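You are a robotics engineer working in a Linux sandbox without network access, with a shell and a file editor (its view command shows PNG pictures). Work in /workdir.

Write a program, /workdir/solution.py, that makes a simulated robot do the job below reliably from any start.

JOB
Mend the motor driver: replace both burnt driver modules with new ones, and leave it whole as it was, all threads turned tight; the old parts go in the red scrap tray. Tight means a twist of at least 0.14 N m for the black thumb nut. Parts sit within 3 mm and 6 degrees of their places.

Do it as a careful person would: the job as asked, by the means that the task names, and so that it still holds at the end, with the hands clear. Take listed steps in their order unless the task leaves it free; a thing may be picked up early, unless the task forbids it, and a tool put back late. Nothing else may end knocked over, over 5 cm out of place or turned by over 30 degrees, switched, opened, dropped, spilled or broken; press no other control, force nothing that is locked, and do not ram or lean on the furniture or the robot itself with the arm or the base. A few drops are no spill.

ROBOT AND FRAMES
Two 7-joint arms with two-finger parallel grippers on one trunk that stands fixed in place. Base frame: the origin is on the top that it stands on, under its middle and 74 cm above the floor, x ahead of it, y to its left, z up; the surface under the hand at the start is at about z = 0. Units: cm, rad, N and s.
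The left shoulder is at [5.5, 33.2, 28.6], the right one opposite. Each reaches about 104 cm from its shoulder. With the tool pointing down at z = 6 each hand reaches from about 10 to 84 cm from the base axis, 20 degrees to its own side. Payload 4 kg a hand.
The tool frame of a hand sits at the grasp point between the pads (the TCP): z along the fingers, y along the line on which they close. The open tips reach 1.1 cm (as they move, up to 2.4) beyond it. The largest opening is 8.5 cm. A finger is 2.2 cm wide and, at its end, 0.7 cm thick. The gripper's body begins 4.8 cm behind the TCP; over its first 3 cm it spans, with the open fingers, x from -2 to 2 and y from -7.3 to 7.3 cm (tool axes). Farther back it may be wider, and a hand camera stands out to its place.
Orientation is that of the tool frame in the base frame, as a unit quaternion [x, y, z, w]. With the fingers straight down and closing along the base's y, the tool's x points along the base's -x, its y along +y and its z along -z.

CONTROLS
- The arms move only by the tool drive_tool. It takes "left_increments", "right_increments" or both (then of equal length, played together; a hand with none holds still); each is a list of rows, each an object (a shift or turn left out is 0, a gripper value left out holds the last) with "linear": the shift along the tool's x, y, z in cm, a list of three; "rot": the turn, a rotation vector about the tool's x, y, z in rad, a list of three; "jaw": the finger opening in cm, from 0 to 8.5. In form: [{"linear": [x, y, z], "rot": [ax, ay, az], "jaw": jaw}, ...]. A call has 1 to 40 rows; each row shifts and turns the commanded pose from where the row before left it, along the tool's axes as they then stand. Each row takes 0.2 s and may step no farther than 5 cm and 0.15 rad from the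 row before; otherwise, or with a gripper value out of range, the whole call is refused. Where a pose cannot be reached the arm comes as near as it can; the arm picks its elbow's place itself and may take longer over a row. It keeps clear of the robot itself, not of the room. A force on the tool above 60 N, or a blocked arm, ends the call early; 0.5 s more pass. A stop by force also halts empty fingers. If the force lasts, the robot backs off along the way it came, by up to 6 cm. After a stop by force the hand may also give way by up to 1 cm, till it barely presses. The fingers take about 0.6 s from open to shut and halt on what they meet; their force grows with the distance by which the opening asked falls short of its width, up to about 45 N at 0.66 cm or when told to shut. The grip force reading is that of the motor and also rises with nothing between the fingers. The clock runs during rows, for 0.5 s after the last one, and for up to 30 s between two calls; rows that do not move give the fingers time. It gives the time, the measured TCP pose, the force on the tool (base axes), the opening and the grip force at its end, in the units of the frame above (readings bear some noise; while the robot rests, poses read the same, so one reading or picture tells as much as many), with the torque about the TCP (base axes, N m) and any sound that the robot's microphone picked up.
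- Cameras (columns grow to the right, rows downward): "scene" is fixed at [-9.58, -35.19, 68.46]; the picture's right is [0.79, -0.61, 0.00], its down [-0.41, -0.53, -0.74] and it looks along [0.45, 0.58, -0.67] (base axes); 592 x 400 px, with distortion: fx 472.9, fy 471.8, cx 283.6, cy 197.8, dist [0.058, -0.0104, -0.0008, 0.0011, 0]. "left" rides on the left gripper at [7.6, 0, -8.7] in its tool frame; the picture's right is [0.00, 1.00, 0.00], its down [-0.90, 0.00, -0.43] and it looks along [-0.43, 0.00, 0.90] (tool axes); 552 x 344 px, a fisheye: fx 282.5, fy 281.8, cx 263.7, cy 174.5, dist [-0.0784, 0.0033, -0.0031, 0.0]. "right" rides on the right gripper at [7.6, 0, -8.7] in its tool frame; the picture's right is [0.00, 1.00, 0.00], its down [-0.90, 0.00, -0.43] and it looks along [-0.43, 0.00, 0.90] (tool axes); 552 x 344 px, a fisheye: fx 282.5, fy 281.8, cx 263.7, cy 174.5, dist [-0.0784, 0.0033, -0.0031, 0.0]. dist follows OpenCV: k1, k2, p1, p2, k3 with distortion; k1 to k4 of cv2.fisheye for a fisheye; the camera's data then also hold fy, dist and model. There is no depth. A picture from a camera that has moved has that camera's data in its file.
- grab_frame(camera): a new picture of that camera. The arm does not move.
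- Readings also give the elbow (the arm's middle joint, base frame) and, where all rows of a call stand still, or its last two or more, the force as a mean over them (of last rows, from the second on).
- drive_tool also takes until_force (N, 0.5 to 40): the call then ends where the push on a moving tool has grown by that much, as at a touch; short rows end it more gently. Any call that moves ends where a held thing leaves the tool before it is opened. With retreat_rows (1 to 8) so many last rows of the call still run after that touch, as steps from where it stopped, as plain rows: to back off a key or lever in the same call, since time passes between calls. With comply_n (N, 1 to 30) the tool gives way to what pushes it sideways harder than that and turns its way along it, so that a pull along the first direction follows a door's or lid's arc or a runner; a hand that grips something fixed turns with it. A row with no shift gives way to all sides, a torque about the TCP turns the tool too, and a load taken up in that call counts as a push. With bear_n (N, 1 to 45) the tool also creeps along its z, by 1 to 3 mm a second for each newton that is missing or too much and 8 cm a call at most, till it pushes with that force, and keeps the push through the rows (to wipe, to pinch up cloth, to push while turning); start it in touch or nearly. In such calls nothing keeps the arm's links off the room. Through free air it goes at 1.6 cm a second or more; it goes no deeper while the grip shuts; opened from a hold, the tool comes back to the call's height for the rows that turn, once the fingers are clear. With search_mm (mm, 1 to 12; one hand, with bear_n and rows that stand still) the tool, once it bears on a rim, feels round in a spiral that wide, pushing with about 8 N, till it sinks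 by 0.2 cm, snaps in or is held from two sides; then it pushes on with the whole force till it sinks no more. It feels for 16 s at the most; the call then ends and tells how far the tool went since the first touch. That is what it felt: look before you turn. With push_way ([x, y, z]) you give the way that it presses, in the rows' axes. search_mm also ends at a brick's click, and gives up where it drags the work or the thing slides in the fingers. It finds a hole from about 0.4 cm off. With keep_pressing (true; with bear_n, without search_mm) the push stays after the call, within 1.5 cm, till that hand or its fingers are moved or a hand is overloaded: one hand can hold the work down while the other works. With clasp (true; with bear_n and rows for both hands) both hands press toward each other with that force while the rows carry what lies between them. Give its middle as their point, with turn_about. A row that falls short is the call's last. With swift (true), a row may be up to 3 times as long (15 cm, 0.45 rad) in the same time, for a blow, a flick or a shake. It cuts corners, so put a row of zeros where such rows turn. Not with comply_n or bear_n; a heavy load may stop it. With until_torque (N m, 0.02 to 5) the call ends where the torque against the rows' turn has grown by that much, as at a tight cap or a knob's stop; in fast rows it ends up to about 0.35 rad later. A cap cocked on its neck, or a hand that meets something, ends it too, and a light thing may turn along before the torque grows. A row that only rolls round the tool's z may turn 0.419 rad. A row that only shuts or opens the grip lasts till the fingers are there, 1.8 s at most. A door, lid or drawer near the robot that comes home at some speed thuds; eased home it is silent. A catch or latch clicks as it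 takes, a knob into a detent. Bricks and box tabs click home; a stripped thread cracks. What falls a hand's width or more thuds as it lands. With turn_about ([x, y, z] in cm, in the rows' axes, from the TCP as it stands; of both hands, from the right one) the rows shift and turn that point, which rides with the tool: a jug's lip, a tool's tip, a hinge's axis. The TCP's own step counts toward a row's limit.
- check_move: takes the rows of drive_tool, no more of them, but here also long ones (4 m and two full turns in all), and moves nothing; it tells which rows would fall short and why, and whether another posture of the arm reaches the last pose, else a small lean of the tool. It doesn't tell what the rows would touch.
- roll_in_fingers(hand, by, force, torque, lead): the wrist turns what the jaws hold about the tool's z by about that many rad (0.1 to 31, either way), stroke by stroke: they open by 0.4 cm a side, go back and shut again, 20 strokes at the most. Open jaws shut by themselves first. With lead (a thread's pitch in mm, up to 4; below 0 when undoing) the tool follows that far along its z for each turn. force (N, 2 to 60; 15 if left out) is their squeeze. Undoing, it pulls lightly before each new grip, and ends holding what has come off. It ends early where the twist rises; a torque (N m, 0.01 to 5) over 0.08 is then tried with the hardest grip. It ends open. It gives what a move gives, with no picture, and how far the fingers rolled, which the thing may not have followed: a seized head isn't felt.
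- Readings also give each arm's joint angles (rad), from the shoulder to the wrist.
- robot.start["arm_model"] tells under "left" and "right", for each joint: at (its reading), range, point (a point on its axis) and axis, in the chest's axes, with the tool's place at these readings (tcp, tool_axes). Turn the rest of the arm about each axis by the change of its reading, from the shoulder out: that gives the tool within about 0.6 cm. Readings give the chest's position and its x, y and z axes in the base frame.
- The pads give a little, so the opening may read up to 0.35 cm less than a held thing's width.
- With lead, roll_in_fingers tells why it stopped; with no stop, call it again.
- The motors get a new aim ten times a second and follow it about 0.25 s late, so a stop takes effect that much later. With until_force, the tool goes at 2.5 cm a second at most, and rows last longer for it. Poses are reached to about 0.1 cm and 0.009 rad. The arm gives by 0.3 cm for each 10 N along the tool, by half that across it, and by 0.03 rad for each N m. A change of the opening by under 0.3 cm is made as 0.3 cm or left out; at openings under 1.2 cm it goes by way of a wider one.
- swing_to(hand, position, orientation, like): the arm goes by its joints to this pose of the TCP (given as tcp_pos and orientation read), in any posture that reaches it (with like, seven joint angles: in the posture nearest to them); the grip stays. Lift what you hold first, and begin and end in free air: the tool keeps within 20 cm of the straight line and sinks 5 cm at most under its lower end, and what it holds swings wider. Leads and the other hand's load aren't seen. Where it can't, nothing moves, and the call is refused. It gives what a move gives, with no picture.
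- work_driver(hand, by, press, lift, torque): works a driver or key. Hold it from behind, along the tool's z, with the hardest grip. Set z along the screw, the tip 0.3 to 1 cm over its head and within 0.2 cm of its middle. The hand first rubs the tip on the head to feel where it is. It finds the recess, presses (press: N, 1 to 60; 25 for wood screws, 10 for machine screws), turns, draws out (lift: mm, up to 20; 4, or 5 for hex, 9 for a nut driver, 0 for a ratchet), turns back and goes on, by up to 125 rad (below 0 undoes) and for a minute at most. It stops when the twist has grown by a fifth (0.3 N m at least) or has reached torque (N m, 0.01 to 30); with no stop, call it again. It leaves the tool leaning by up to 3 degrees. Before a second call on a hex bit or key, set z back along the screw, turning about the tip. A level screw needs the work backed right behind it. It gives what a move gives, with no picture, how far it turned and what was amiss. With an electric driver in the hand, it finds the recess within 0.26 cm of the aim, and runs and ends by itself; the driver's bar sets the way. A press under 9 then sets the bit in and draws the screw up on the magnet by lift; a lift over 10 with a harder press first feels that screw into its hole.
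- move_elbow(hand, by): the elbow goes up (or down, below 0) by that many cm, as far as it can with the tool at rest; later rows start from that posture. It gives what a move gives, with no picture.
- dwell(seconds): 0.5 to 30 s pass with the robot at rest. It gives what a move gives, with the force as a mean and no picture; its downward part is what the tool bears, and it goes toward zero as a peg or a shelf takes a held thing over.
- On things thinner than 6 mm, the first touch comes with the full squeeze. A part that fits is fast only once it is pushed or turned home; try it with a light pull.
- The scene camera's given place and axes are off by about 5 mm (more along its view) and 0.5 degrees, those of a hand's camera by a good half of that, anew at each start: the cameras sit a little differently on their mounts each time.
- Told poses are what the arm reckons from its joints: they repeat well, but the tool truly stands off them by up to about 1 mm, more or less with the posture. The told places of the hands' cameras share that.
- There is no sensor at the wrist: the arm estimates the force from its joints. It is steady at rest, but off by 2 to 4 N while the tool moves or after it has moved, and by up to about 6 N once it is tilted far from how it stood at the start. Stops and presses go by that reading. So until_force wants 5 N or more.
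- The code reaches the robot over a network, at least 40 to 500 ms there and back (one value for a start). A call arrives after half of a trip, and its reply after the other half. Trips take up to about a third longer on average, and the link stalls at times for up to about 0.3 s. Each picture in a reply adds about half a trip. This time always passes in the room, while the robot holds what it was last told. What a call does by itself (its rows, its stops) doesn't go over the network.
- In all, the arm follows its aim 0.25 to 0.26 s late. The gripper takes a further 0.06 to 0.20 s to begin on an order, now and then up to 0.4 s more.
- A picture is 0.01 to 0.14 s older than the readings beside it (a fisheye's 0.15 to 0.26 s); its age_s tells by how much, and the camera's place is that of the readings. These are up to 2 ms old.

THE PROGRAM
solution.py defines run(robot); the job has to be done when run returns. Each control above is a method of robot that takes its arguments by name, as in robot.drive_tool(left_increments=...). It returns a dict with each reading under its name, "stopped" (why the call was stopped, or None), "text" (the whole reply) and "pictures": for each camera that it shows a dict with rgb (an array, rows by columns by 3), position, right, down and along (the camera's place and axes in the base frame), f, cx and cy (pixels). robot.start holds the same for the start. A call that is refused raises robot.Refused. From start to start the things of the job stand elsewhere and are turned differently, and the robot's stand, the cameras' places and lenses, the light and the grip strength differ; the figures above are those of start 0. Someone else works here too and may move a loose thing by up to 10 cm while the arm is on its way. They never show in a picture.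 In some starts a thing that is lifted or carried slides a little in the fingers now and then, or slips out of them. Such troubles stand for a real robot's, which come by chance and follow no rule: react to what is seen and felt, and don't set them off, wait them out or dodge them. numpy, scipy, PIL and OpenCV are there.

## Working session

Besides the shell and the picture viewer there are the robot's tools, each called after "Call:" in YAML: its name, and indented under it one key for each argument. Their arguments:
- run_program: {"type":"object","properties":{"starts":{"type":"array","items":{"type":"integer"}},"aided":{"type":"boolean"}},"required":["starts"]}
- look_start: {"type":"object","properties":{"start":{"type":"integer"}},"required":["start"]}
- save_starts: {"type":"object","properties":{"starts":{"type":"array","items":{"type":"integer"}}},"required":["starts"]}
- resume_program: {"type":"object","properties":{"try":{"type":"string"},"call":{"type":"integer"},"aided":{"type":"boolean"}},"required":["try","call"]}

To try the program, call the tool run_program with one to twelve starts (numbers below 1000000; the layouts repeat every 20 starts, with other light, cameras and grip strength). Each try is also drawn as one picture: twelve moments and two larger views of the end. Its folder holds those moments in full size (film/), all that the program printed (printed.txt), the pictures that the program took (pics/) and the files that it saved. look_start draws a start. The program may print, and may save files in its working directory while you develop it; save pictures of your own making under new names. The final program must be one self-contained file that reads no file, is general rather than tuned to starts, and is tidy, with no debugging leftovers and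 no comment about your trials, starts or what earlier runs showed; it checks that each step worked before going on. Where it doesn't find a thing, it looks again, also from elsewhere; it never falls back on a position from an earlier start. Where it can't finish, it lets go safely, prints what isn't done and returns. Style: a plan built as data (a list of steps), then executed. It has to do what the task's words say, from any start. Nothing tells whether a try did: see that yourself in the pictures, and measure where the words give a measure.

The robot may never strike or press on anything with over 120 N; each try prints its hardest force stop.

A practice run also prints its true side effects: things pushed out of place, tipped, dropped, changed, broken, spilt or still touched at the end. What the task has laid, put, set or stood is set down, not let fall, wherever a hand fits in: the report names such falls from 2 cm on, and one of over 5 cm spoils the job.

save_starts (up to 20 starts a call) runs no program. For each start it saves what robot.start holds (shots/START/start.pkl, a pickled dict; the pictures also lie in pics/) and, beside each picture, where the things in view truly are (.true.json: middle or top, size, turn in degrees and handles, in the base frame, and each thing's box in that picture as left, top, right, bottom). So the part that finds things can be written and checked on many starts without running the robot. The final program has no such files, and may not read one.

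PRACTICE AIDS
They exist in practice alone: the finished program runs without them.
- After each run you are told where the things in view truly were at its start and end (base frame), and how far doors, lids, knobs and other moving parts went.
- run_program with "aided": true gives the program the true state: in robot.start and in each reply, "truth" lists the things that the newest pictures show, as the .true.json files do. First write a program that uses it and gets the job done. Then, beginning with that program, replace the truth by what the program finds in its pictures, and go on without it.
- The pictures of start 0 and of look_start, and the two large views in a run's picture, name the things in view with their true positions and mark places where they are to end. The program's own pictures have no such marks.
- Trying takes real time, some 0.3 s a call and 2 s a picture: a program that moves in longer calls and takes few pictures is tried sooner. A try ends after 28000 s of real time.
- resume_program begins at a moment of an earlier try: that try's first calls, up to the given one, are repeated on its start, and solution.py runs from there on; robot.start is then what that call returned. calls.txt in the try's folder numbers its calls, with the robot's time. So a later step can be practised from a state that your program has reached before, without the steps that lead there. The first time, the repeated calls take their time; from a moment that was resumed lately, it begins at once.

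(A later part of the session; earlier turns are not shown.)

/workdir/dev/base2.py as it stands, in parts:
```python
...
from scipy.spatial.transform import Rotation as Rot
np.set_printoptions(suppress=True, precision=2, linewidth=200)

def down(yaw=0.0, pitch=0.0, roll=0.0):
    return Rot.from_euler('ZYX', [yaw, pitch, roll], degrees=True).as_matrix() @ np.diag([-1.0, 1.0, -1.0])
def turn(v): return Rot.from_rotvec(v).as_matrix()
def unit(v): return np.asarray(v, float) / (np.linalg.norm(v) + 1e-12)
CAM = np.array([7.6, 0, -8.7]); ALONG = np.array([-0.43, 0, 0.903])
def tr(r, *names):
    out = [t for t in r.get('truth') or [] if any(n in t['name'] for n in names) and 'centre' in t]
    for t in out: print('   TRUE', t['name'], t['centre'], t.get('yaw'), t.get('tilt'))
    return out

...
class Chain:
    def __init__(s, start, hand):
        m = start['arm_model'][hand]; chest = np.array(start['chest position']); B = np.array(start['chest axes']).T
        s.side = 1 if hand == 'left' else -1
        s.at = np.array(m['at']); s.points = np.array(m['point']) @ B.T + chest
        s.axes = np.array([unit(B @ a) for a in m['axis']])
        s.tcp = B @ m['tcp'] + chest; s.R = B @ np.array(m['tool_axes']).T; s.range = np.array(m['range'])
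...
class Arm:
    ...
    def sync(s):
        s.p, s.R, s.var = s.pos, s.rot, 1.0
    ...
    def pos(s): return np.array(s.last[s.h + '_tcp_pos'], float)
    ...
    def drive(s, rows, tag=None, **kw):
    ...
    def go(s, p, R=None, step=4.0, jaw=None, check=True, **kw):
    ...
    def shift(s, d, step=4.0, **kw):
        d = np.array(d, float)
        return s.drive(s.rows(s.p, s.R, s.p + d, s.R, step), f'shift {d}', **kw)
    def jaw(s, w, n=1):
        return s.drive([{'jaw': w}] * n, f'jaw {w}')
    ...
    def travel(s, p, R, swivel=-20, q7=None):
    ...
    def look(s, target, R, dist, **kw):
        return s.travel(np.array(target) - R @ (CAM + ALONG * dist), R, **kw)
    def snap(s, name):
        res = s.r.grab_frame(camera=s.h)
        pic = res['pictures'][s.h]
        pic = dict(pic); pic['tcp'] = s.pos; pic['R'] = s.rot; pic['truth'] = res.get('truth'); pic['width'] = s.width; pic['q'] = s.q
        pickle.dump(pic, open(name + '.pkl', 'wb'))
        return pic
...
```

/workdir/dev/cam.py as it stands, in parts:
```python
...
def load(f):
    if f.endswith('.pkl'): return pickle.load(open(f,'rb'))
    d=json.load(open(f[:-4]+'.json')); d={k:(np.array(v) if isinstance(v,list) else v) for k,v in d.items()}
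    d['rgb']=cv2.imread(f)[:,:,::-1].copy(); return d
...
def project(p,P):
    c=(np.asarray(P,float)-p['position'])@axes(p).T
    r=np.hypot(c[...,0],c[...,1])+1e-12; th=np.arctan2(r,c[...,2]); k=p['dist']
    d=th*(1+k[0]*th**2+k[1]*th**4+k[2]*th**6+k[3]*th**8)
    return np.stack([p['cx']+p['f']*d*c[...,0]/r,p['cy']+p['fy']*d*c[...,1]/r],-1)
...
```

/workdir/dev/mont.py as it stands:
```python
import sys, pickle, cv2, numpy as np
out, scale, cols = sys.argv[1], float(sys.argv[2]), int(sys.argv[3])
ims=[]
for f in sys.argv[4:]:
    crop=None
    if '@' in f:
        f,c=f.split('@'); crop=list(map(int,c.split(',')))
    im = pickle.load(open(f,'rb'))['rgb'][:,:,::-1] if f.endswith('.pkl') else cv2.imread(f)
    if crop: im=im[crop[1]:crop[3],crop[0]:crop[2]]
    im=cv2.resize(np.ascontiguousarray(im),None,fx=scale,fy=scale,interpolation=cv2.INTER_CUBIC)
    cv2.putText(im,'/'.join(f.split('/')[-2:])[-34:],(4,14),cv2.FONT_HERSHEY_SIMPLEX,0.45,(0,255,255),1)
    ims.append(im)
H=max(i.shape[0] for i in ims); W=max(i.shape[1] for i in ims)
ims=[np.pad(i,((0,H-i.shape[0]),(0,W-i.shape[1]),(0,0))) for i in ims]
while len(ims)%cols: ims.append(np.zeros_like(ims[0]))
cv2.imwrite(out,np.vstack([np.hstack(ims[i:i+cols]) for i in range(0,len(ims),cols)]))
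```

View /workdir/tmp/a.png

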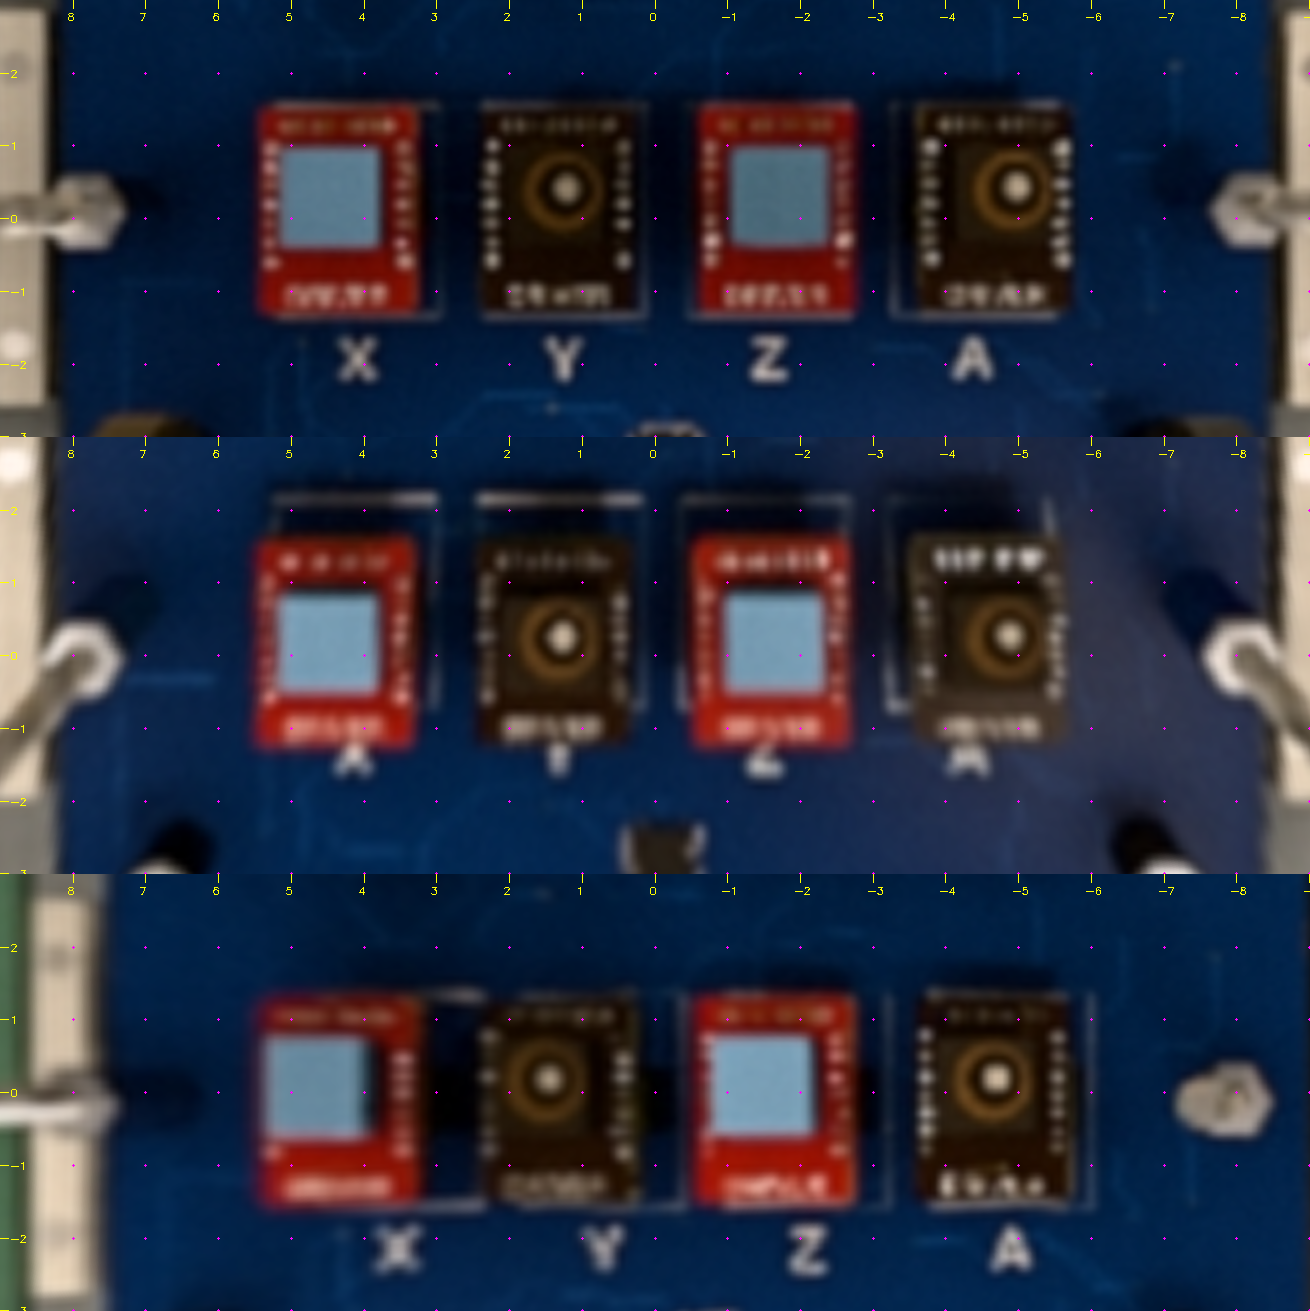

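```bash
cd /workdir && python3 - <<'EOF'
s=open('dev/base2.py').read()
s=s.replace("np.set_printoptions(suppress=True, precision=2, linewidth=200)\n","""np.set_printoptions(suppress=True, precision=2, linewidth=200)
_print = print
def print(*a, **k):
    with open('log.txt', 'a') as f: _print(*a, file=f)
MODEL = pickle.load(open('/workdir/shots/0/start.pkl', 'rb')) if False else None
""")
open('dev/base2.py','w').write(s.replace("MODEL = pickle.load(open('/workdir/shots/0/start.pkl', 'rb')) if False else None\n",""))
import pickle,json
st=pickle.load(open('shots/9/start.pkl','rb'))
open('dev/model9.py','w').write('ARM_MODEL = '+repr(st['arm_model'])+'\n')
EOF
cat > dev/e10.py <<'EOF'
def hold_pose(C, y, side):
    R = turn([0, np.radians(8), 0]) @ turn([-side * np.radians(35), 0, 0]) @ down(270 if side > 0 else 90)
    edge = C + [0.2, y + side * 0.3, 3.66]
    return edge - R @ [1.1, 0, 2.35], R
def run(robot):
    robot.start.setdefault('arm_model', ARM_MODEL)
    a = Arm(robot, 'right'); l = Arm(robot, 'left')
    C = np.array([28.5, 2, 0])
    l.travel(C + [0, 12, 14], down(270)); l.jaw(3.8)
    p, R = hold_pose(C, -1.5, -1)
    a.jaw(0)
    a.travel(C + [0, -22, 18], down(90), -5)
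    a.travel(p + [0, 0, 7], R, -5)
    a.go(p + [0, 0, 0.6], R)
    a.snap('hold0')
    l.travel(C + [0, 3.5, 12], down(270), -10)
    l.go(C + [0, 1.5, 8], down(270)); l.go(C + [0, 1.5, 4.8], down(270), step=1)
    l.snap('pull0')
    pickle.dump(robot.grab_frame(camera='scene')['pictures']['scene'], open('scene0.pkl', 'wb'))
    a.drive([{}] * 3, 'press', bear_n=30, push_way=(R.T @ [0, 0, -1]).tolist(), keep_pressing=True)
    l.jaw(1.8)
    for i in range(14):
        l.shift([0, 0, 0.15]); l.last = robot.dwell(seconds=0.5); a.last = l.last; print('    R', a.pos, a.force, 'L', l.force)
    tr(l.snap('pull1'), 'burnt', 'chassis')
    l.shift([0, 0, 6]); a.last = l.last; a.sync()
    a.shift([0, 0, 7])
    tr(l.snap('pull2'), 'burnt', 'chassis')
    a.travel(C + [3, -35, 18], down(90), -5)
    l.look(C + [0, 1.5, 3], down(180), 19); l.snap('socket_180')
    l.travel(C + [3.5, -18.5, 12], down(180))
    l.go(C + [3.5, -18.5, 4.8]); l.shift([0, 0, -1.3], until_force=5); l.jaw(3.8); l.snap('tray0')
    l.go(C + [3.5, -18.5, 12]); tr(l.snap('tray1'), 'burnt'); l.jaw(8.5)
    l.look(C + [0, 1.5, 3], down(180), 17); l.snap('socket_180b')
    l.look(C + [0, 1.5, 3], down(180, 20), 17); l.snap('socket_top')
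EOF
cat dev/base2.py dev/model9.py dev/e10.py > solution.py
```

```text
(no output)
```

Call:
resume_program:
  try: "014_start9"
  call: 127
  aided: true

```text
start 9: the program crashed; ended at 450 s after 56 calls; force stops 1, the hardest at 73 N; side effects: driver base was pushed out of place; driver burnt1 is still touched; picture: runs/015_start9/film.png
truly, at the start (base frame, cm): heat sink middle [28.5, 2.0, 4.5], turned -90.0 degrees; fan block middle [28.5, 2.0, 6.0], turned -90.0 degrees; yellow fan guard middle [28.5, 2.0, 7.1], turned -90.0 degrees; red driver module middle [13.3, -15.0, 0.8], turned -76.0 degrees; red driver module middle [14.6, -22.2, 0.8], turned -39.0 degrees; black thumb nut middle [28.5, 9.8, 8.2], turned -90.0 degrees; black thumb nut middle [28.5, -5.8, 8.2], turned -90.0 degrees; red scrap tray top [32.0, -16.5, 1.4], turned -90.0 degrees; driver leaflet middle [54.7, -1.8, 13.3], turned -89.0 degrees; driver chassis middle [28.5, 2.0, 4.6], turned -90.0 degrees; repair fixture board middle [28.5, 4.0, 1.0], turned -90.0 degrees; red scrap tray middle [32.0, -16.5, 2.1], turned -90.0 degrees; yellow cloth middle [27.7, -40.8, 2.3], its own corners [[37.1, -39.8, 0.1], [33.1, -46.1, 0.1], [22.2, -44.9, 0.1], [24.7, -31.2, 1.0]], 22% lying open
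truly, at the end (base frame, cm): heat sink middle [37.5, 4.7, 1.9], turned -90.0 degrees; fan block middle [38.0, 4.7, 3.4], turned -93.0 degrees; yellow fan guard middle [39.1, 4.3, 4.5], turned -99.0 degrees; red driver module middle [34.7, -16.9, 4.8], turned -180.0 degrees; red driver module middle [13.3, -15.0, 0.8], turned -76.0 degrees; red driver module middle [28.7, -17.0, 4.8], turned -180.0 degrees; red driver module middle [14.6, -22.2, 0.8], turned -39.0 degrees; black thumb nut middle [30.9, 17.3, 1.9], turned 136.0 degrees; black thumb nut middle [34.9, 17.3, 1.9], turned 136.0 degrees; burnt driver module middle [31.8, -16.9, 5.1], turned 180.0 degrees; burnt driver module middle [25.7, -17.0, 4.8], turned -180.0 degrees; red scrap tray top [31.7, -16.0, 1.4], turned -90.0 degrees; driver chassis middle [30.2, -16.9, 6.6], turned -180.0 degrees; red scrap tray middle [31.7, -16.0, 2.1], turned -90.0 degrees; yellow cloth middle [27.7, -40.8, 2.3], its own corners [[37.1, -39.8, 0.1], [33.1, -46.1, 0.1], [22.2, -44.9, 0.1], [24.7, -31.2, 1.0]], 22% lying open; repair fixture board middle [28.0, 4.8, 1.0], turned -90.0 degrees
Traceback (most recent call last):
  File "solution.py", line 186, in run
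    l.go(C + [3.5, -18.5, 4.8]); l.shift([0, 0, -1.3], until_force=5); l.jaw(3.8); l.snap('tray0')
    ~~~~^^^^^^^^^^^^^^^^^^^^^^^
  File "solution.py", line 111, in go
    if check and not kw and np.linalg.norm(s.pos - p) > 0.8: raise RuntimeError('short')
                                                             ^^^^^^^^^^^^^^^^^^^^^^^^^^^
RuntimeError: short
```

```bash
cd /workdir; d=$(ls -d runs/* | tail -1); echo $d; cut -c1-250 $d/log.txt
```

```text
runs/015_start9
l travel n=1 dev 0.9 err [-0.05 -0.02  0.02] dq 0.02 -> [28.45 13.98 14.02] F [0.  0.4 2.4] T [-0.11 -0.2  -0.1 ] w 8.53 g 0.1 q7 -1.75 sw -19 el [ 8. 18. 68.] t 381.0  
l jaw 3.8 -> [28.45 13.98 14.02] F [0.2 0.4 2.3] T [-0.12 -0.18 -0.11] w 3.79 g 0.0 q7 -1.75 sw -19 el [ 8. 18. 68.] t 382.2  
r jaw 0 -> [ 33.03 -49.99  21.05] F [0.8 0.2 1.8] T [-0.05  0.11  0.02] w 0.0 g 36.8 q7 0.01 sw 4 el [ 10. -39.  70.] t 383.7  
r travel n=3 dev 0.5 err [ 0.   -0.02 -0.02] dq 0.12 -> [ 28.5  -20.02  17.98] F [0.2 0.8 0.3] T [-0.14 -0.03  0.05] w 0.0 g 36.9 q7 -1.98 sw -4 el [  8. -30.  71.] t 393.3  
r travel n=2 dev 0.9 err [ 0.08 -0.04  0.02] dq 0.01 -> [29.14 -0.29 13.21] F [ 1.4 -0.9  2.9] T [-0.25 -0.03  0.12] w 0.0 g 37.1 q7 -0.95 sw -5 el [ 20. -22.  67.] t 398.4  
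r go err [-0.05 -0.02 -0.05] -> [29.01 -0.27  6.74] F [-0.2 -0.4  3.3] T [-0.49 -0.24  0.03] w 0.0 g 37.5 q7 -0.57 sw -5 el [ 26. -19.  63.] t 399.5  
l travel n=1 dev 0.7 err [ 0.05  0.   -0.08] dq 0.00 -> [28.55  5.5  11.92] F [-2.   2.1  1.5] T [-0.08 -0.27 -0.22] w 3.79 g 0.1 q7 -2.17 sw -10 el [12. 17. 67.] t 401.9  
l go err [0.11 0.02 0.52] -> [28.61  3.52  8.52] F [-2.3  6.6 13.5] T [-1.22 -0.44  0.03] w 3.79 g 0.1 q7 -2.12 sw -10 el [14. 15. 66.] t 402.8  
l go err [-0.18  0.22 -0.57] -> [28.32  3.72  4.23] F [-0.8  5.2  0. ] T [-0.47 -0.34  0.04] w 3.79 g 0.4 q7 -2.10 sw -10 el [16. 11. 63.] t 404.2  
r press -> [29.4  -0.47  6.77] F [  0.2 -11.1  28.6] T [ 0.31 -0.32 -0.04] w 0.0 g 37.4 q7 -0.50 sw -5 el [ 27. -19.  62.] t 405.8  
l jaw 1.8 -> [28.58  3.71  4.38] F [2.9 3.9 4.3] T [ 0.02 -0.35  0.19] w 2.8 g 40.7 q7 -2.13 sw -11 el [16. 11. 63.] t 406.8  
l shift [0.   0.   0.15] -> [28.58  3.71  4.38] F [2.5 4.8 2.5] T [ 0.   -0.41  0.16] w 2.8 g 40.4 q7 -2.13 sw -11 el [16. 11. 63.] t 407.6  
    R [29.47 -0.52  6.89] [  2.3 -11.4  30. ] L [2.3 4.9 2.8]
l shift [0.   0.   0.15] -> [28.58  3.71  4.38] F [ 3.2  3.9 -2.2] T [-0.04 -0.39  0.18] w 2.8 g 40.3 q7 -2.13 sw -11 el [16. 11. 63.] t 409.4  
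    R [29.47 -0.52  6.88] [  2.2 -11.4  30. ] L [ 3.2  3.9 -2.2]
l shift [0.   0.   0.15] -> [28.57  3.71  4.38] F [ 3.4  3.4 -4.7] T [-0.03 -0.4   0.14] w 2.76 g 40.3 q7 -2.13 sw -11 el [16. 11. 63.] t 411.3  
    R [29.47 -0.52  6.88] [  2.1 -11.3  29.9] L [ 3.5  3.4 -4.8]
l shift [0.   0.   0.15] -> [28.57  3.71  4.38] F [ 4.1  2.4 -9.7] T [-0.07 -0.4   0.13] w 2.76 g 40.4 q7 -2.13 sw -11 el [16. 11. 63.] t 413.1  
    R [29.47 -0.52  6.88] [  2.2 -11.5  29.8] L [ 4.1  2.4 -9.6]
l shift [0.   0.   0.15] -> [28.57  3.71  4.38] F [  4.5   1.8 -12.2] T [-0.04 -0.39  0.14] w 2.76 g 40.6 q7 -2.13 sw -11 el [16. 11. 63.] t 414.9  
    R [29.47 -0.52  6.88] [  2.2 -11.4  29.9] L [  4.6   1.9 -12.2]
l shift [0.   0.   0.15] -> [28.5   3.78  4.37] F [  4.5   1.5 -16.9] T [ 0.11 -0.46  0.16] w 2.76 g 40.7 q7 -2.13 sw -11 el [16. 10. 63.] t 416.8  
    R [29.45 -0.51  6.86] [  1.8 -11.   29.1] L [  4.5   1.5 -17. ]
l shift [0.   0.   0.15] -> [28.5   3.78  4.37] F [  4.8   1.  -19.2] T [ 0.08 -0.46  0.15] w 2.76 g 40.7 q7 -2.13 sw -11 el [16. 10. 63.] t 418.6  
    R [29.44 -0.51  6.86] [  1.8 -11.   28.9] L [  4.8   1.  -19.1]
l shift [0.   0.   0.15] -> [28.49  3.78  4.38] F [  5.5   0.  -24.2] T [ 0.06 -0.46  0.13] w 2.76 g 40.7 q7 -2.13 sw -11 el [16. 10. 63.] t 420.4  
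    R [29.44 -0.52  6.85] [  1.7 -11.1  29. ] L [  5.4   0.1 -24.2]
l shift [0.   0.   0.15] -> [28.48  3.78  4.38] F [  5.9  -0.4 -26.8] T [ 0.03 -0.44  0.13] w 2.76 g 40.0 q7 -2.13 sw -11 el [16. 10. 63.] t 422.2  
    R [29.44 -0.52  6.85] [  1.4 -11.2  28.9] L [  5.7  -0.4 -26.6]
l shift [0.   0.   0.15] -> [28.46  3.79  4.41] F [  6.4  -1.3 -30.8] T [ 0.01 -0.43  0.13] w 2.76 g 40.3 q7 -2.13 sw -11 el [16. 10. 63.] t 424.1  
    R [29.44 -0.52  6.88] [  1.3 -11.4  29.5] L [  6.4  -1.4 -30.8]
l shift [0.   0.   0.15] -> [28.46  3.79  4.42] F [  7.   -2.1 -34. ] T [ 0.01 -0.41  0.15] w 2.76 g 39.9 q7 -2.13 sw -11 el [16. 10. 63.] t 425.9  
    R [29.45 -0.53  6.93] [  1.3 -11.8  31. ] L [  6.8  -1.9 -32.4]
l shift [0.   0.   0.15] -> [28.46  3.8   4.53] F [  5.9  -1.6 -34.9] T [ 0.1  -0.38  0.16] w 2.76 g 40.2 q7 -2.13 sw -11 el [16. 10. 63.] t 427.7  
    R [29.44 -0.57  7.01] [  1.  -11.3  31. ] L [  5.9  -1.  -34.2]
l shift [0.   0.   0.15] -> [28.47  3.79  4.6 ] F [  5.9  -1.6 -35.5] T [ 0.07 -0.4   0.11] w 2.76 g 40.1 q7 -2.14 sw -11 el [16. 10. 63.] t 429.6  
    R [29.45 -0.56  7.06] [  0.8 -11.5  32. ] L [  6.1  -1.5 -35.8]
l shift [0.   0.   0.15] -> [28.47  3.79  4.69] F [  5.7  -1.6 -37. ] T [-0.04 -0.38  0.1 ] w 2.76 g 39.9 q7 -2.14 sw -12 el [16. 11. 63.] t 431.4  
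    R [29.46 -0.56  7.17] [  1.2 -11.4  31.6] L [  5.8  -1.8 -36.8]
   TRUE burnt driver module [28.4, 3.6, 3.1] -90.0 2
   TRUE burnt driver module [28.4, -2.3, 3.3] -90.0 2
   TRUE driver chassis [28.4, 2.2, 5.0] -90.0 2
l shift [0. 0. 6.] -> [28.15  4.22  5.74] F [-2.3  2.3 -0.7] T [-0.18 -0.26 -0.09] w 2.8 g 40.5 q7 -2.15 sw -12 el [15. 11. 63.] t 433.5 stopped in row 2 (left hand): the force on the tool passed its limit at 73 N (the readings are from after the sto
r shift [0. 0. 7.] -> [29.69 -1.15 13.91] F [  1.1 -12.6 -25.9] T [ 0.07 -0.07 -0.04] w 0.0 g 36.8 q7 -0.88 sw -6 el [ 20. -23.  67.] t 434.5  
   TRUE burnt driver module [28.7, 3.9, 5.2] -89.0 11
   TRUE burnt driver module [28.8, -2.2, 5.1] -89.0 3
   TRUE driver chassis [28.8, 2.4, 6.8] -89.0 3
r travel n=2 dev 0.6 err [ 0.07 -0.07 -0.02] dq 0.08 -> [ 31.57 -33.07  17.98] F [-0.6 -1.   1.9] T [ 0.01 -0.04  0.02] w 0.0 g 37.2 q7 -1.44 sw -4 el [  9. -31.  70.] t 439.7  
l travel n=1 dev 0.3 err [-0.01 -0.02 -0.04] dq 0.04 -> [29.06  3.48 11.42] F [-1.4  2.  -4.5] T [-0.4  -0.33 -0.03] w 2.8 g 40.7 q7 -0.43 sw -19 el [10. 13. 65.] t 445.4  
l travel n=2 dev 0.4 err [-0.04  0.    0.  ] dq 0.04 -> [ 31.96 -16.5   12.  ] F [-1.2  2.3 -1.2] T [-0.29 -0.32  0.02] w 2.8 g 40.1 q7 -0.77 sw -22 el [13.  3. 58.] t 448.8  
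l go err [ 0.22 -0.39  1.91] -> [ 32.22 -16.89   6.71] F [-5.3  5.3 29.8] T [ 0.05 -0.2   0.03] w 2.76 g 40.5 q7 -0.74 sw -21 el [14.  2. 55.] t 449.7  
```

```bash
cd /workdir && d=runs/015_start9; ls $d $d/film | head -40; python3 dev/mont.py tmp/a.png 1.5 2 $d/hold0.pkl $d/pull0.pkl $d/scene0.pkl $d/pull1.pkl $d/pull2.pkl $d/socket_180.pkl
```

```text
runs/015_start9:
calls.txt
film
film.png
hold0.pkl
log.txt
pics
printed.txt
pull0.pkl
pull1.pkl
pull2.pkl
scene0.pkl
socket_180.pkl
solution.py

runs/015_start9/film:
00_0s.png
01_19s.png
02_44s.png
03_67s.png
04_90s.png
05_117s.png
06_149s.png
07_219s.png
08_269s.png
09_331s.png
10_404s.png
11_450s.png
```

View /workdir/tmp/a.png

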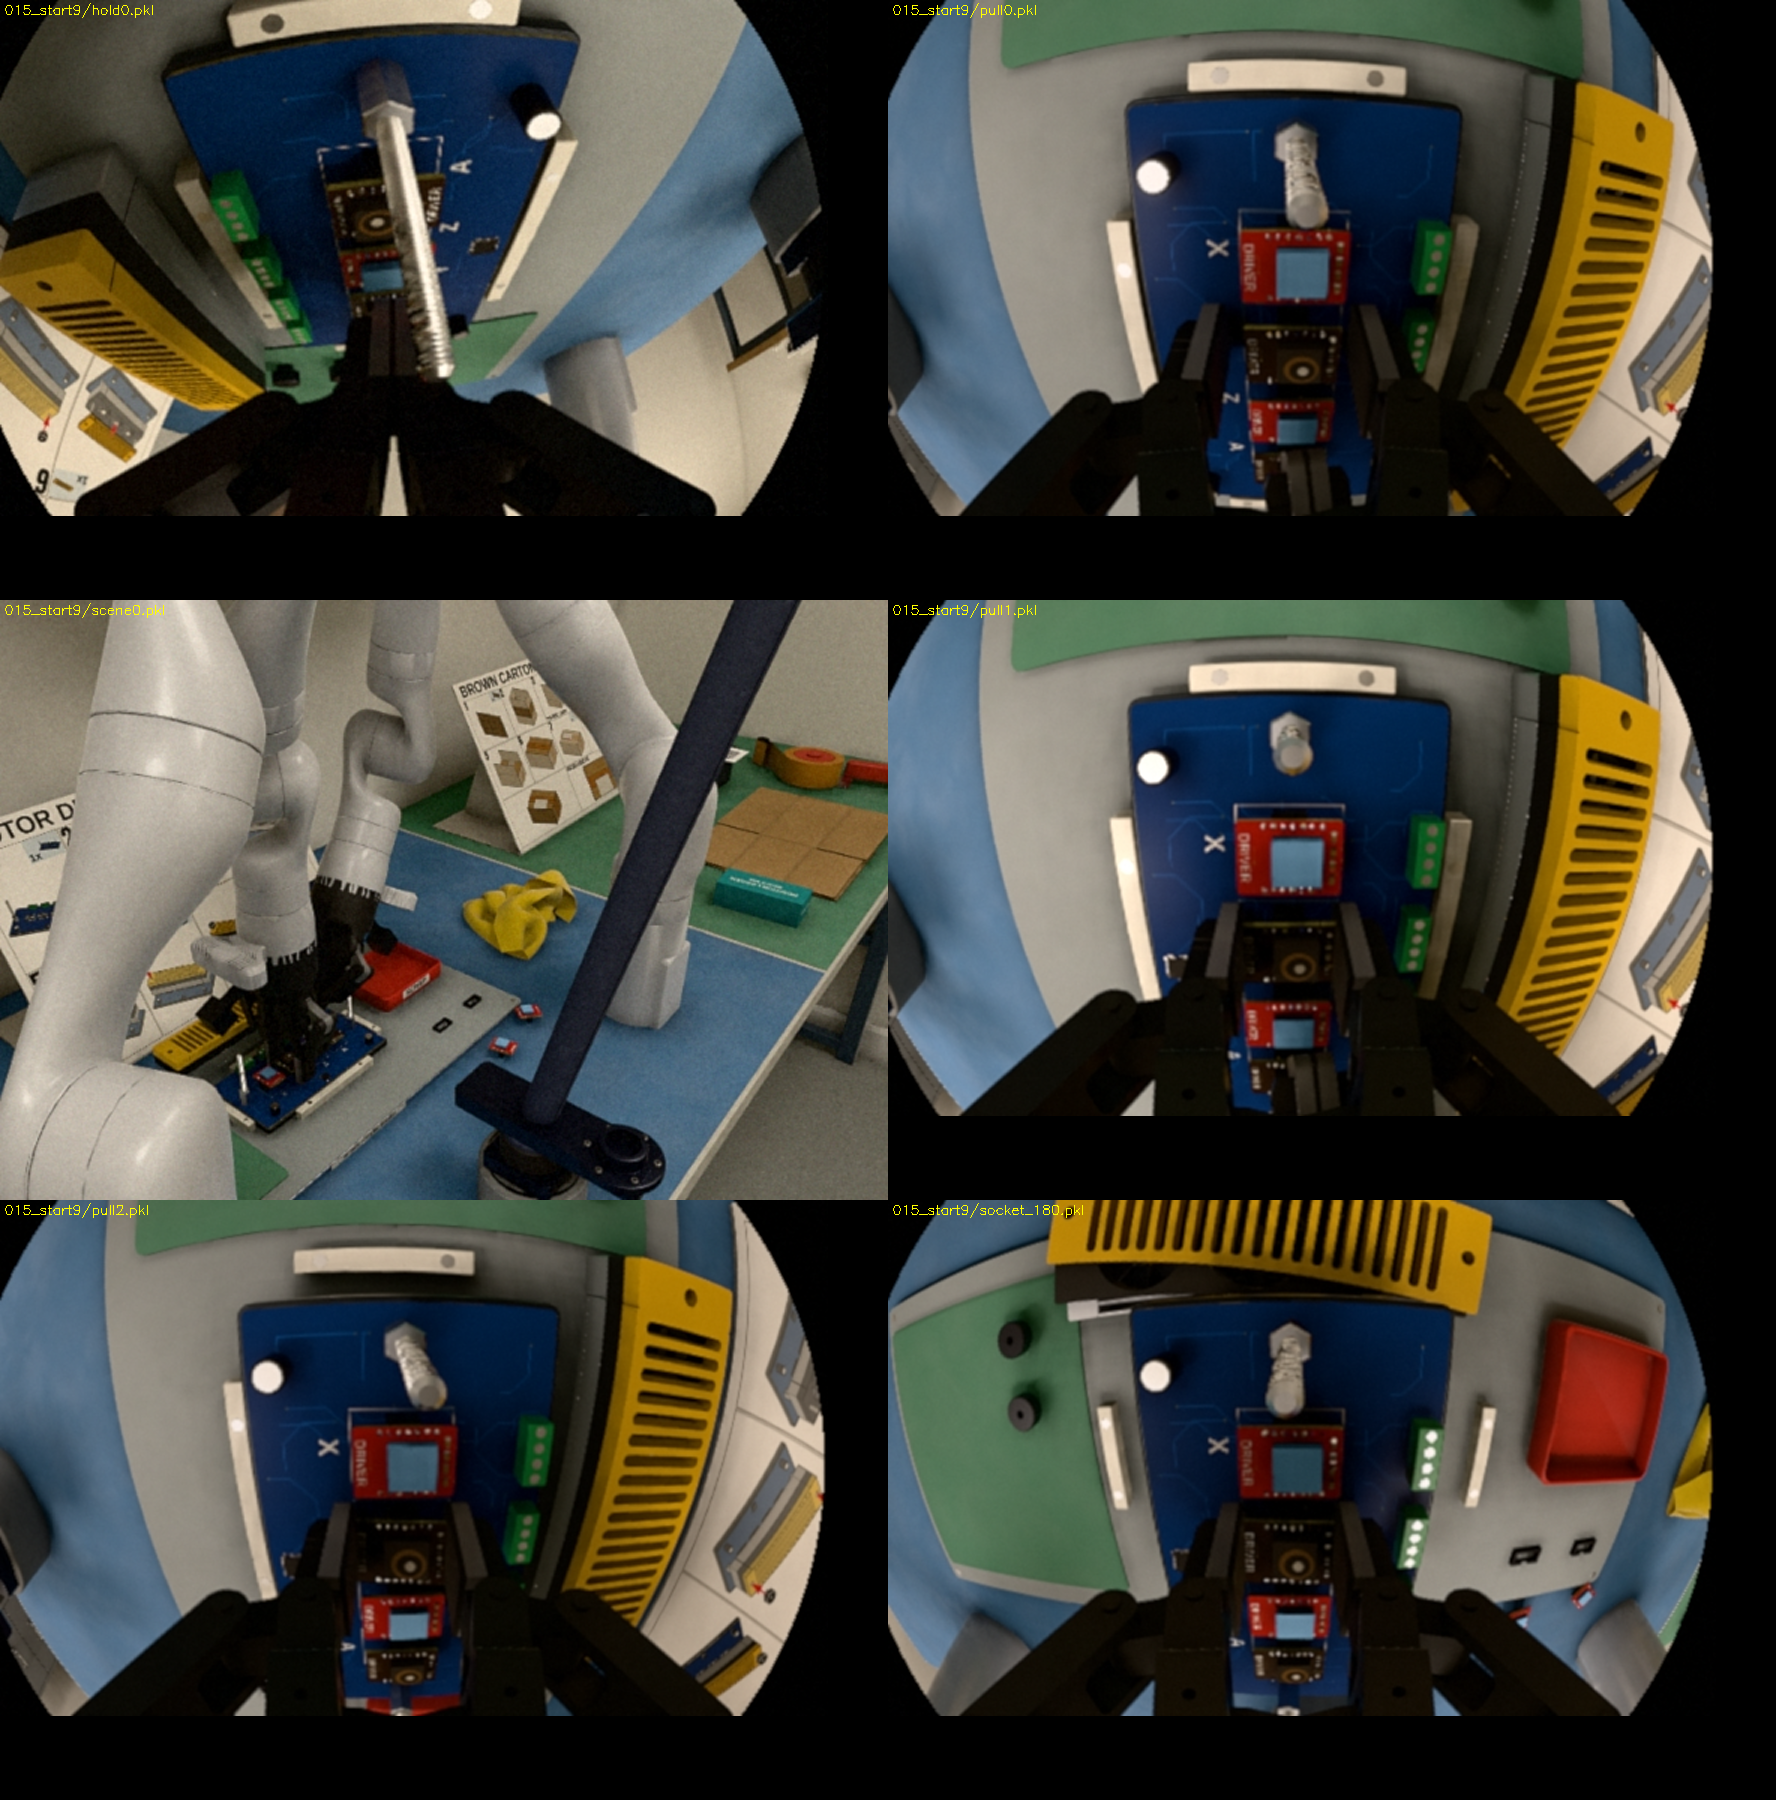

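```bash
cd /workdir && d=runs/015_start9; python3 -c "
import cv2; print(cv2.imread('$d/film/10_404s.png').shape)"; python3 dev/mont.py tmp/a.png 5 1 $d/scene0.pkl@110,150,330,340; python3 dev/mont.py tmp/b.png 1.5 1 $d/film/10_404s.png
```

```text
(400, 640, 3)
```

View /workdir/tmp/a.png

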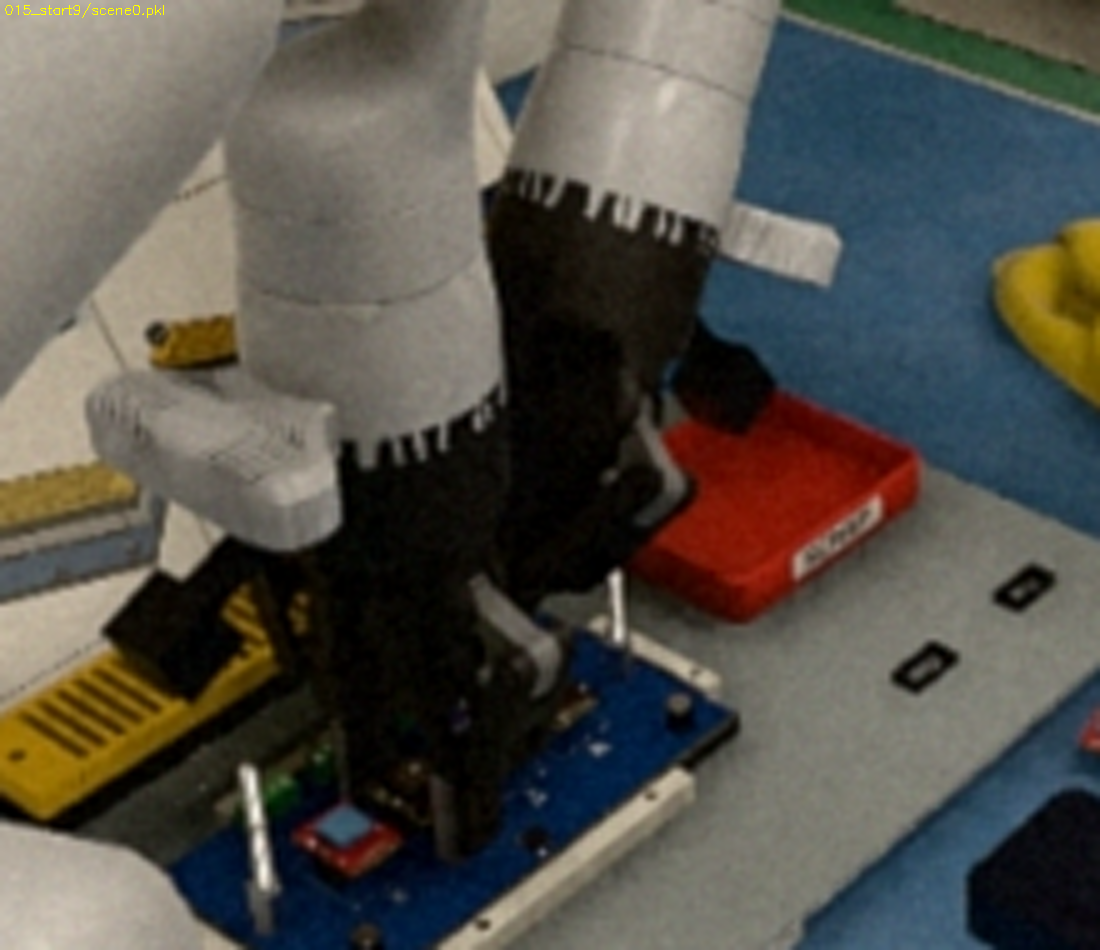

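View /workdir/tmp/b.png

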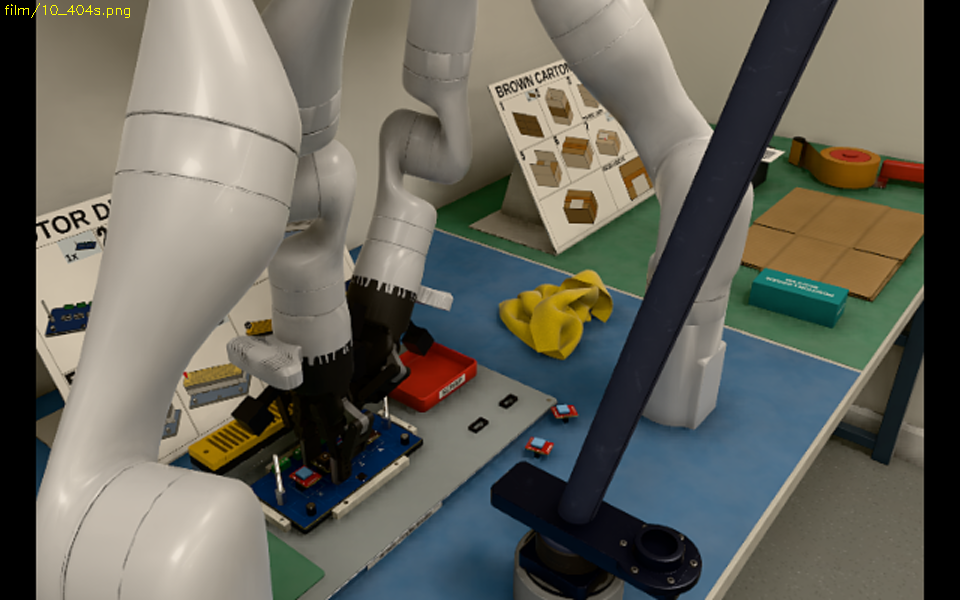

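```bash
cd /workdir && cat > dev/e11.py <<'EOF'
def run(robot):
    a = Arm(robot, 'right'); l = Arm(robot, 'left')
    C = np.array([28.5, 2, 0])
    a.travel([28, -22, 21], down(90), -5); a.jaw(0)
    l.travel([28, 20, 21], down(270)); l.jaw(2.8)
    # side view of the right hand from the left camera
    a.travel([30, -12, 16], down(0), -5, q7=None) if False else None
    a.travel([30, -12, 16], down(180), -5)
    R = turn([np.radians(-55), 0, 0]) @ down(270)
    l.look([30, -12, 24], R, 26, swivel=-10); l.snap('side')
    pickle.dump(dict(p=a.pos, R=a.rot), open('side_pose.pkl', 'wb'))
    l.travel([28, 20, 21], down(270))
    for lean, lean2 in [(35, 0), (35, 10)]:
        R = turn([0, np.radians(8), 0]) @ turn([np.radians(lean), 0, 0]) @ down(90)
        a.travel([29.06, -0.25, 16.2], R, -5)
        R2 = turn([-np.radians(lean2), 0, 0]) @ down(270)
        for dz in [-2.0, -1, 0.5, 2, 4]:
            l.travel([28.5, 9, 16.2 + dz], R2, -10)
            l.shift([0, -7, 0], until_force=5, step=1)
            print('   TOUCH', lean, lean2, dz, l.pos[1] + 0.25, l.force, l.torque, l.last['right_ft_force'], l.last['right_ft_torque'])
            l.shift([0, 4, 0])
EOF
cat dev/base2.py dev/e11.py > solution.py
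```

```text
(no output)
```

Call:
run_program:
  starts: [9]

```text
start 9: the program ran to its end; ended at 131 s after 68 calls; force stops 0; side effects: none; picture: runs/016_start9/film.png
truly, at the start (base frame, cm): heat sink middle [28.5, 2.0, 4.5], turned -90.0 degrees; fan block middle [28.5, 2.0, 6.0], turned -90.0 degrees; yellow fan guard middle [28.5, 2.0, 7.1], turned -90.0 degrees; red driver module middle [13.3, -15.0, 0.8], turned -76.0 degrees; red driver module middle [14.6, -22.2, 0.8], turned -39.0 degrees; black thumb nut middle [28.5, 9.8, 8.2], turned -90.0 degrees; black thumb nut middle [28.5, -5.8, 8.2], turned -90.0 degrees; red scrap tray top [32.0, -16.5, 1.4], turned -90.0 degrees; driver leaflet middle [54.7, -1.8, 13.3], turned -89.0 degrees; driver chassis middle [28.5, 2.0, 4.6], turned -90.0 degrees; repair fixture board middle [28.5, 4.0, 1.0], turned -90.0 degrees; red scrap tray middle [32.0, -16.5, 2.1], turned -90.0 degrees; yellow cloth middle [27.7, -40.8, 2.3], its own corners [[37.1, -39.8, 0.1], [33.1, -46.1, 0.1], [22.2, -44.9, 0.1], [24.7, -31.2, 1.0]], 22% lying open
truly, at the end (base frame, cm): heat sink middle [28.5, 2.0, 4.5], turned -90.0 degrees; fan block middle [28.5, 2.0, 6.0], turned -90.0 degrees; yellow fan guard middle [28.5, 2.0, 7.1], turned -90.0 degrees; red driver module middle [13.3, -15.0, 0.8], turned -76.0 degrees; red driver module middle [14.6, -22.2, 0.8], turned -39.0 degrees; black thumb nut middle [28.5, 9.8, 8.2], turned -90.0 degrees; black thumb nut middle [28.5, -5.8, 8.2], turned -90.0 degrees; red scrap tray top [32.0, -16.5, 1.4], turned -90.0 degrees; driver chassis middle [28.5, 2.0, 4.6], turned -90.0 degrees; repair fixture board middle [28.5, 4.0, 1.0],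 turned -90.0 degrees; red scrap tray middle [32.0, -16.5, 2.1], turned -90.0 degrees; driver leaflet middle [54.7, -1.8, 13.3], turned -89.0 degrees; yellow cloth middle [27.7, -40.8, 2.3], its own corners [[37.1, -39.8, 0.1], [33.1, -46.1, 0.1], [22.2, -44.9, 0.1], [24.7, -31.2, 1.0]], 22% lying open
```

```bash
cd /workdir; d=$(ls -d runs/* | tail -1); echo $d; grep -E "TOUCH|travel" $d/log.txt | cut -c1-170; cat > tmp/t.py <<EOF
import sys; sys.path.insert(0,'dev')
from cam import *
p=load('$d/side.pkl'); s=pickle.load(open('$d/side_pose.pkl','rb'))
xs=np.arange(-12,12,0.03); zs=np.arange(-24,4,0.03)
X,Z=np.meshgrid(xs,zs); P=s['p']+X[...,None]*s['R'][:,0]+Z[...,None]*s['R'][:,2]
uv=project(p,P).astype(np.float32); im=cv2.remap(np.ascontiguousarray(p['rgb'][:,:,::-1]),uv[...,0],uv[...,1],cv2.INTER_CUBIC)
im=(255*(im/255.)**0.6).astype(np.uint8)
for x in range(-12,12,2):
  for z in range(-24,4,2):
    c=(int((x+12)/.03),int((z+24)/.03)); cv2.circle(im,c,2,(255,0,255),-1)
    if x==-10 or z==2: cv2.putText(im,f'{x},{z}',c,0,0.4,(0,255,255),1)
cv2.imwrite('tmp/a.png',im)
EOF
python3 tmp/t.py
```

```text
runs/016_start9
r travel n=8 dev 2.8 err [-0.03  0.    0.03] dq 0.07 -> [ 27.97 -22.    21.03] F [0.8 0.4 1.5] T [-0.02  0.07  0.05] w 8.53 g 0.1 q7 -1.87 sw -6 el [  4. -30.  70.] t 22.
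l travel n=3 dev 0.7 err [0.02 0.01 0.01] dq 0.07 -> [28.02 20.01 21.01] F [-1.7  0.7 -0.6] T [-0.1  -0.37 -0.04] w 8.53 g 0.0 q7 -1.59 sw -24 el [ 1. 21. 69.] t 37.7  
r travel n=3 dev 0.6 err [ 0.    0.02 -0.01] dq 0.03 -> [ 30.   -11.98  15.99] F [-0.2 -0.2  0.6] T [-0.04 -0.17 -0.02] w 0.0 g 37.2 q7 -0.60 sw -5 el [ 12. -25.  69.] t 
l travel n=8 dev 1.5 err [-0.02 -0.04  0.02] dq 0.05 -> [29.98  2.12 29.56] F [1.3 0.9 0.4] T [-0.25  0.08 -0.13] w 2.8 g 0.1 q7 -0.86 sw -8 el [ 8. 28. 70.] t 57.7  
l travel n=8 dev 2.3 err [-0.04  0.05 -0.01] dq 0.06 -> [27.96 20.05 20.99] F [-0.7  0.8  1.8] T [-0.21 -0.1   0.12] w 2.76 g 0.2 q7 -1.61 sw -23 el [ 1. 22. 69.] t 69.4 
r travel n=3 dev 0.5 err [0.02 0.04 0.02] dq 0.02 -> [29.08 -0.21 16.22] F [ 0.9 -1.3  2.9] T [-0.19 -0.11  0.1 ] w 0.0 g 37.5 q7 -1.09 sw -5 el [ 17. -24.  68.] t 74.8  
l travel n=2 dev 0.5 err [ 0.   -0.02  0.01] dq 0.01 -> [28.5   8.98 14.21] F [-2.5  1.   2.2] T [-0.31 -0.35 -0.18] w 2.8 g 0.1 q7 -2.13 sw -10 el [11. 21. 69.] t 79.7  
   TOUCH 35 0 -2.0 4.67 [-2.5  1.   1.2] [-0.06 -0.41  0.05] [0.6, -0.7, 3.5] [-0.38, -0.05, 0.02]
l travel n=1 dev 0.0 err [-0.05  0.01 -0.01] dq 0.02 -> [28.45  9.01 15.19] F [-1.7 -0.1 -0.3] T [-0.12 -0.37 -0.26] w 2.8 g 0.1 q7 -2.15 sw -9 el [10. 21. 69.] t 84.2  
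   TOUCH 35 0 -1 4.51 [-1.3  1.1  1.9] [-0.2  -0.26  0.07] [1.8, -0.9, 3.4] [-0.39, 0.03, 0.14]
l travel n=1 dev 0.0 err [0.01 0.   0.04] dq 0.03 -> [28.51  9.   16.74] F [-2.2 -0.3  0.5] T [ 0.05 -0.46  0.  ] w 2.8 g 0.1 q7 -2.16 sw -9 el [10. 22. 69.] t 88.7  
   TOUCH 35 0 0.5 4.5 [-0.8  1.8  2. ] [-0.32  0.07  0.02] [-0.5, -2.8, 2.5] [0.06, -0.36, -0.1]
l travel n=1 dev 0.0 err [-0.02 -0.05  0.02] dq 0.01 -> [28.48  8.95 18.22] F [-3.   0.7  2.1] T [-0.21 -0.66 -0.04] w 2.8 g 0.0 q7 -2.16 sw -10 el [ 9. 23. 69.] t 93.4  
   TOUCH 35 0 2 4.01 [-1.4  1.2  2.6] [-0.22 -0.21  0.07] [-0.5, -0.7, 1.7] [-0.22, -0.25, -0.02]
l travel n=1 dev 0.0 err [-0.02 -0.02  0.01] dq 0.07 -> [28.48  8.98 20.21] F [-0.5 -0.8  1.4] T [ 0.   -0.12 -0.03] w 2.8 g 0.1 q7 -2.20 sw -9 el [ 8. 25. 70.] t 98.2  
   TOUCH 35 0 4 2.48 [-0.9  1.2  1.8] [-0.23 -0.1  -0.04] [0.3, -0.6, 2.0] [-0.11, -0.15, -0.03]
r travel n=1 dev 0.0 err [ 0.    0.04 -0.04] dq 0.01 -> [29.06 -0.21 16.16] F [-0.1  0.9  1. ] T [-0.34 -0.24 -0.04] w 0.0 g 37.4 q7 -1.10 sw -5 el [ 17. -24.  68.] t 103
l travel n=1 dev 0.7 err [-0.01  0.01 -0.05] dq 0.05 -> [28.49  9.01 14.15] F [-1.5 -1.1  1.9] T [ 0.15 -0.38  0.12] w 2.8 g 0.1 q7 -1.77 sw -9 el [11. 23. 69.] t 105.6  
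   TOUCH 35 10 -2.0 2.86 [-0.5  0.9  2.1] [-0.06  0.06 -0.09] [-0.5, -0.6, 0.5] [0.01, -0.29, -0.09]
l travel n=1 dev 0.0 err [-0.04  0.02  0.03] dq 0.02 -> [28.46  9.02 15.23] F [-2.2  0.7  0.1] T [-0.04 -0.31 -0.04] w 2.8 g 0.1 q7 -1.79 sw -10 el [10. 23. 69.] t 111.0 
   TOUCH 35 10 -1 2.81 [-0.8  0.3  0.3] [-0.1  -0.14  0.  ] [-2.1, -1.0, 0.5] [-0.06, -0.4, -0.29]
l travel n=1 dev 0.1 err [-0.05  0.   -0.01] dq 0.04 -> [28.45  9.   16.69] F [ 0.1 -0.2  0.4] T [ 0.05  0.03 -0.31] w 2.8 g 0.0 q7 -1.83 sw -9 el [ 9. 24. 70.] t 116.3  
   TOUCH 35 10 0.5 3.0 [-2.1  1.7  1.3] [ 0.   -0.25 -0.11] [-0.4, -1.3, 1.2] [-0.13, -0.16, -0.12]
l travel n=1 dev 0.0 err [ 0.03 -0.02  0.02] dq 0.05 -> [28.53  8.98 18.22] F [-0.1  0.7  0.9] T [-0.13 -0.1   0.09] w 2.8 g 0.1 q7 -1.87 sw -9 el [ 8. 25. 70.] t 121.6  
   TOUCH 35 10 2 2.26 [-2.7 -0.3  2.2] [-0.01 -0.3   0.08] [-0.7, -0.6, 0.9] [-0.17, -0.2, -0.1]
l travel n=1 dev 0.1 err [-0.02  0.03 -0.03] dq 0.06 -> [28.48  9.03 20.17] F [-1.8  0.9  1.4] T [-0.14 -0.41 -0.01] w 2.8 g 0.0 q7 -1.91 sw -9 el [ 7. 26. 70.] t 127.0  
   TOUCH 35 10 4 2.26 [ 0.   1.4 -0.5] [-0.17  0.03 -0.07] [-0.7, -0.6, 0.9] [-0.15, -0.18, -0.09]
```

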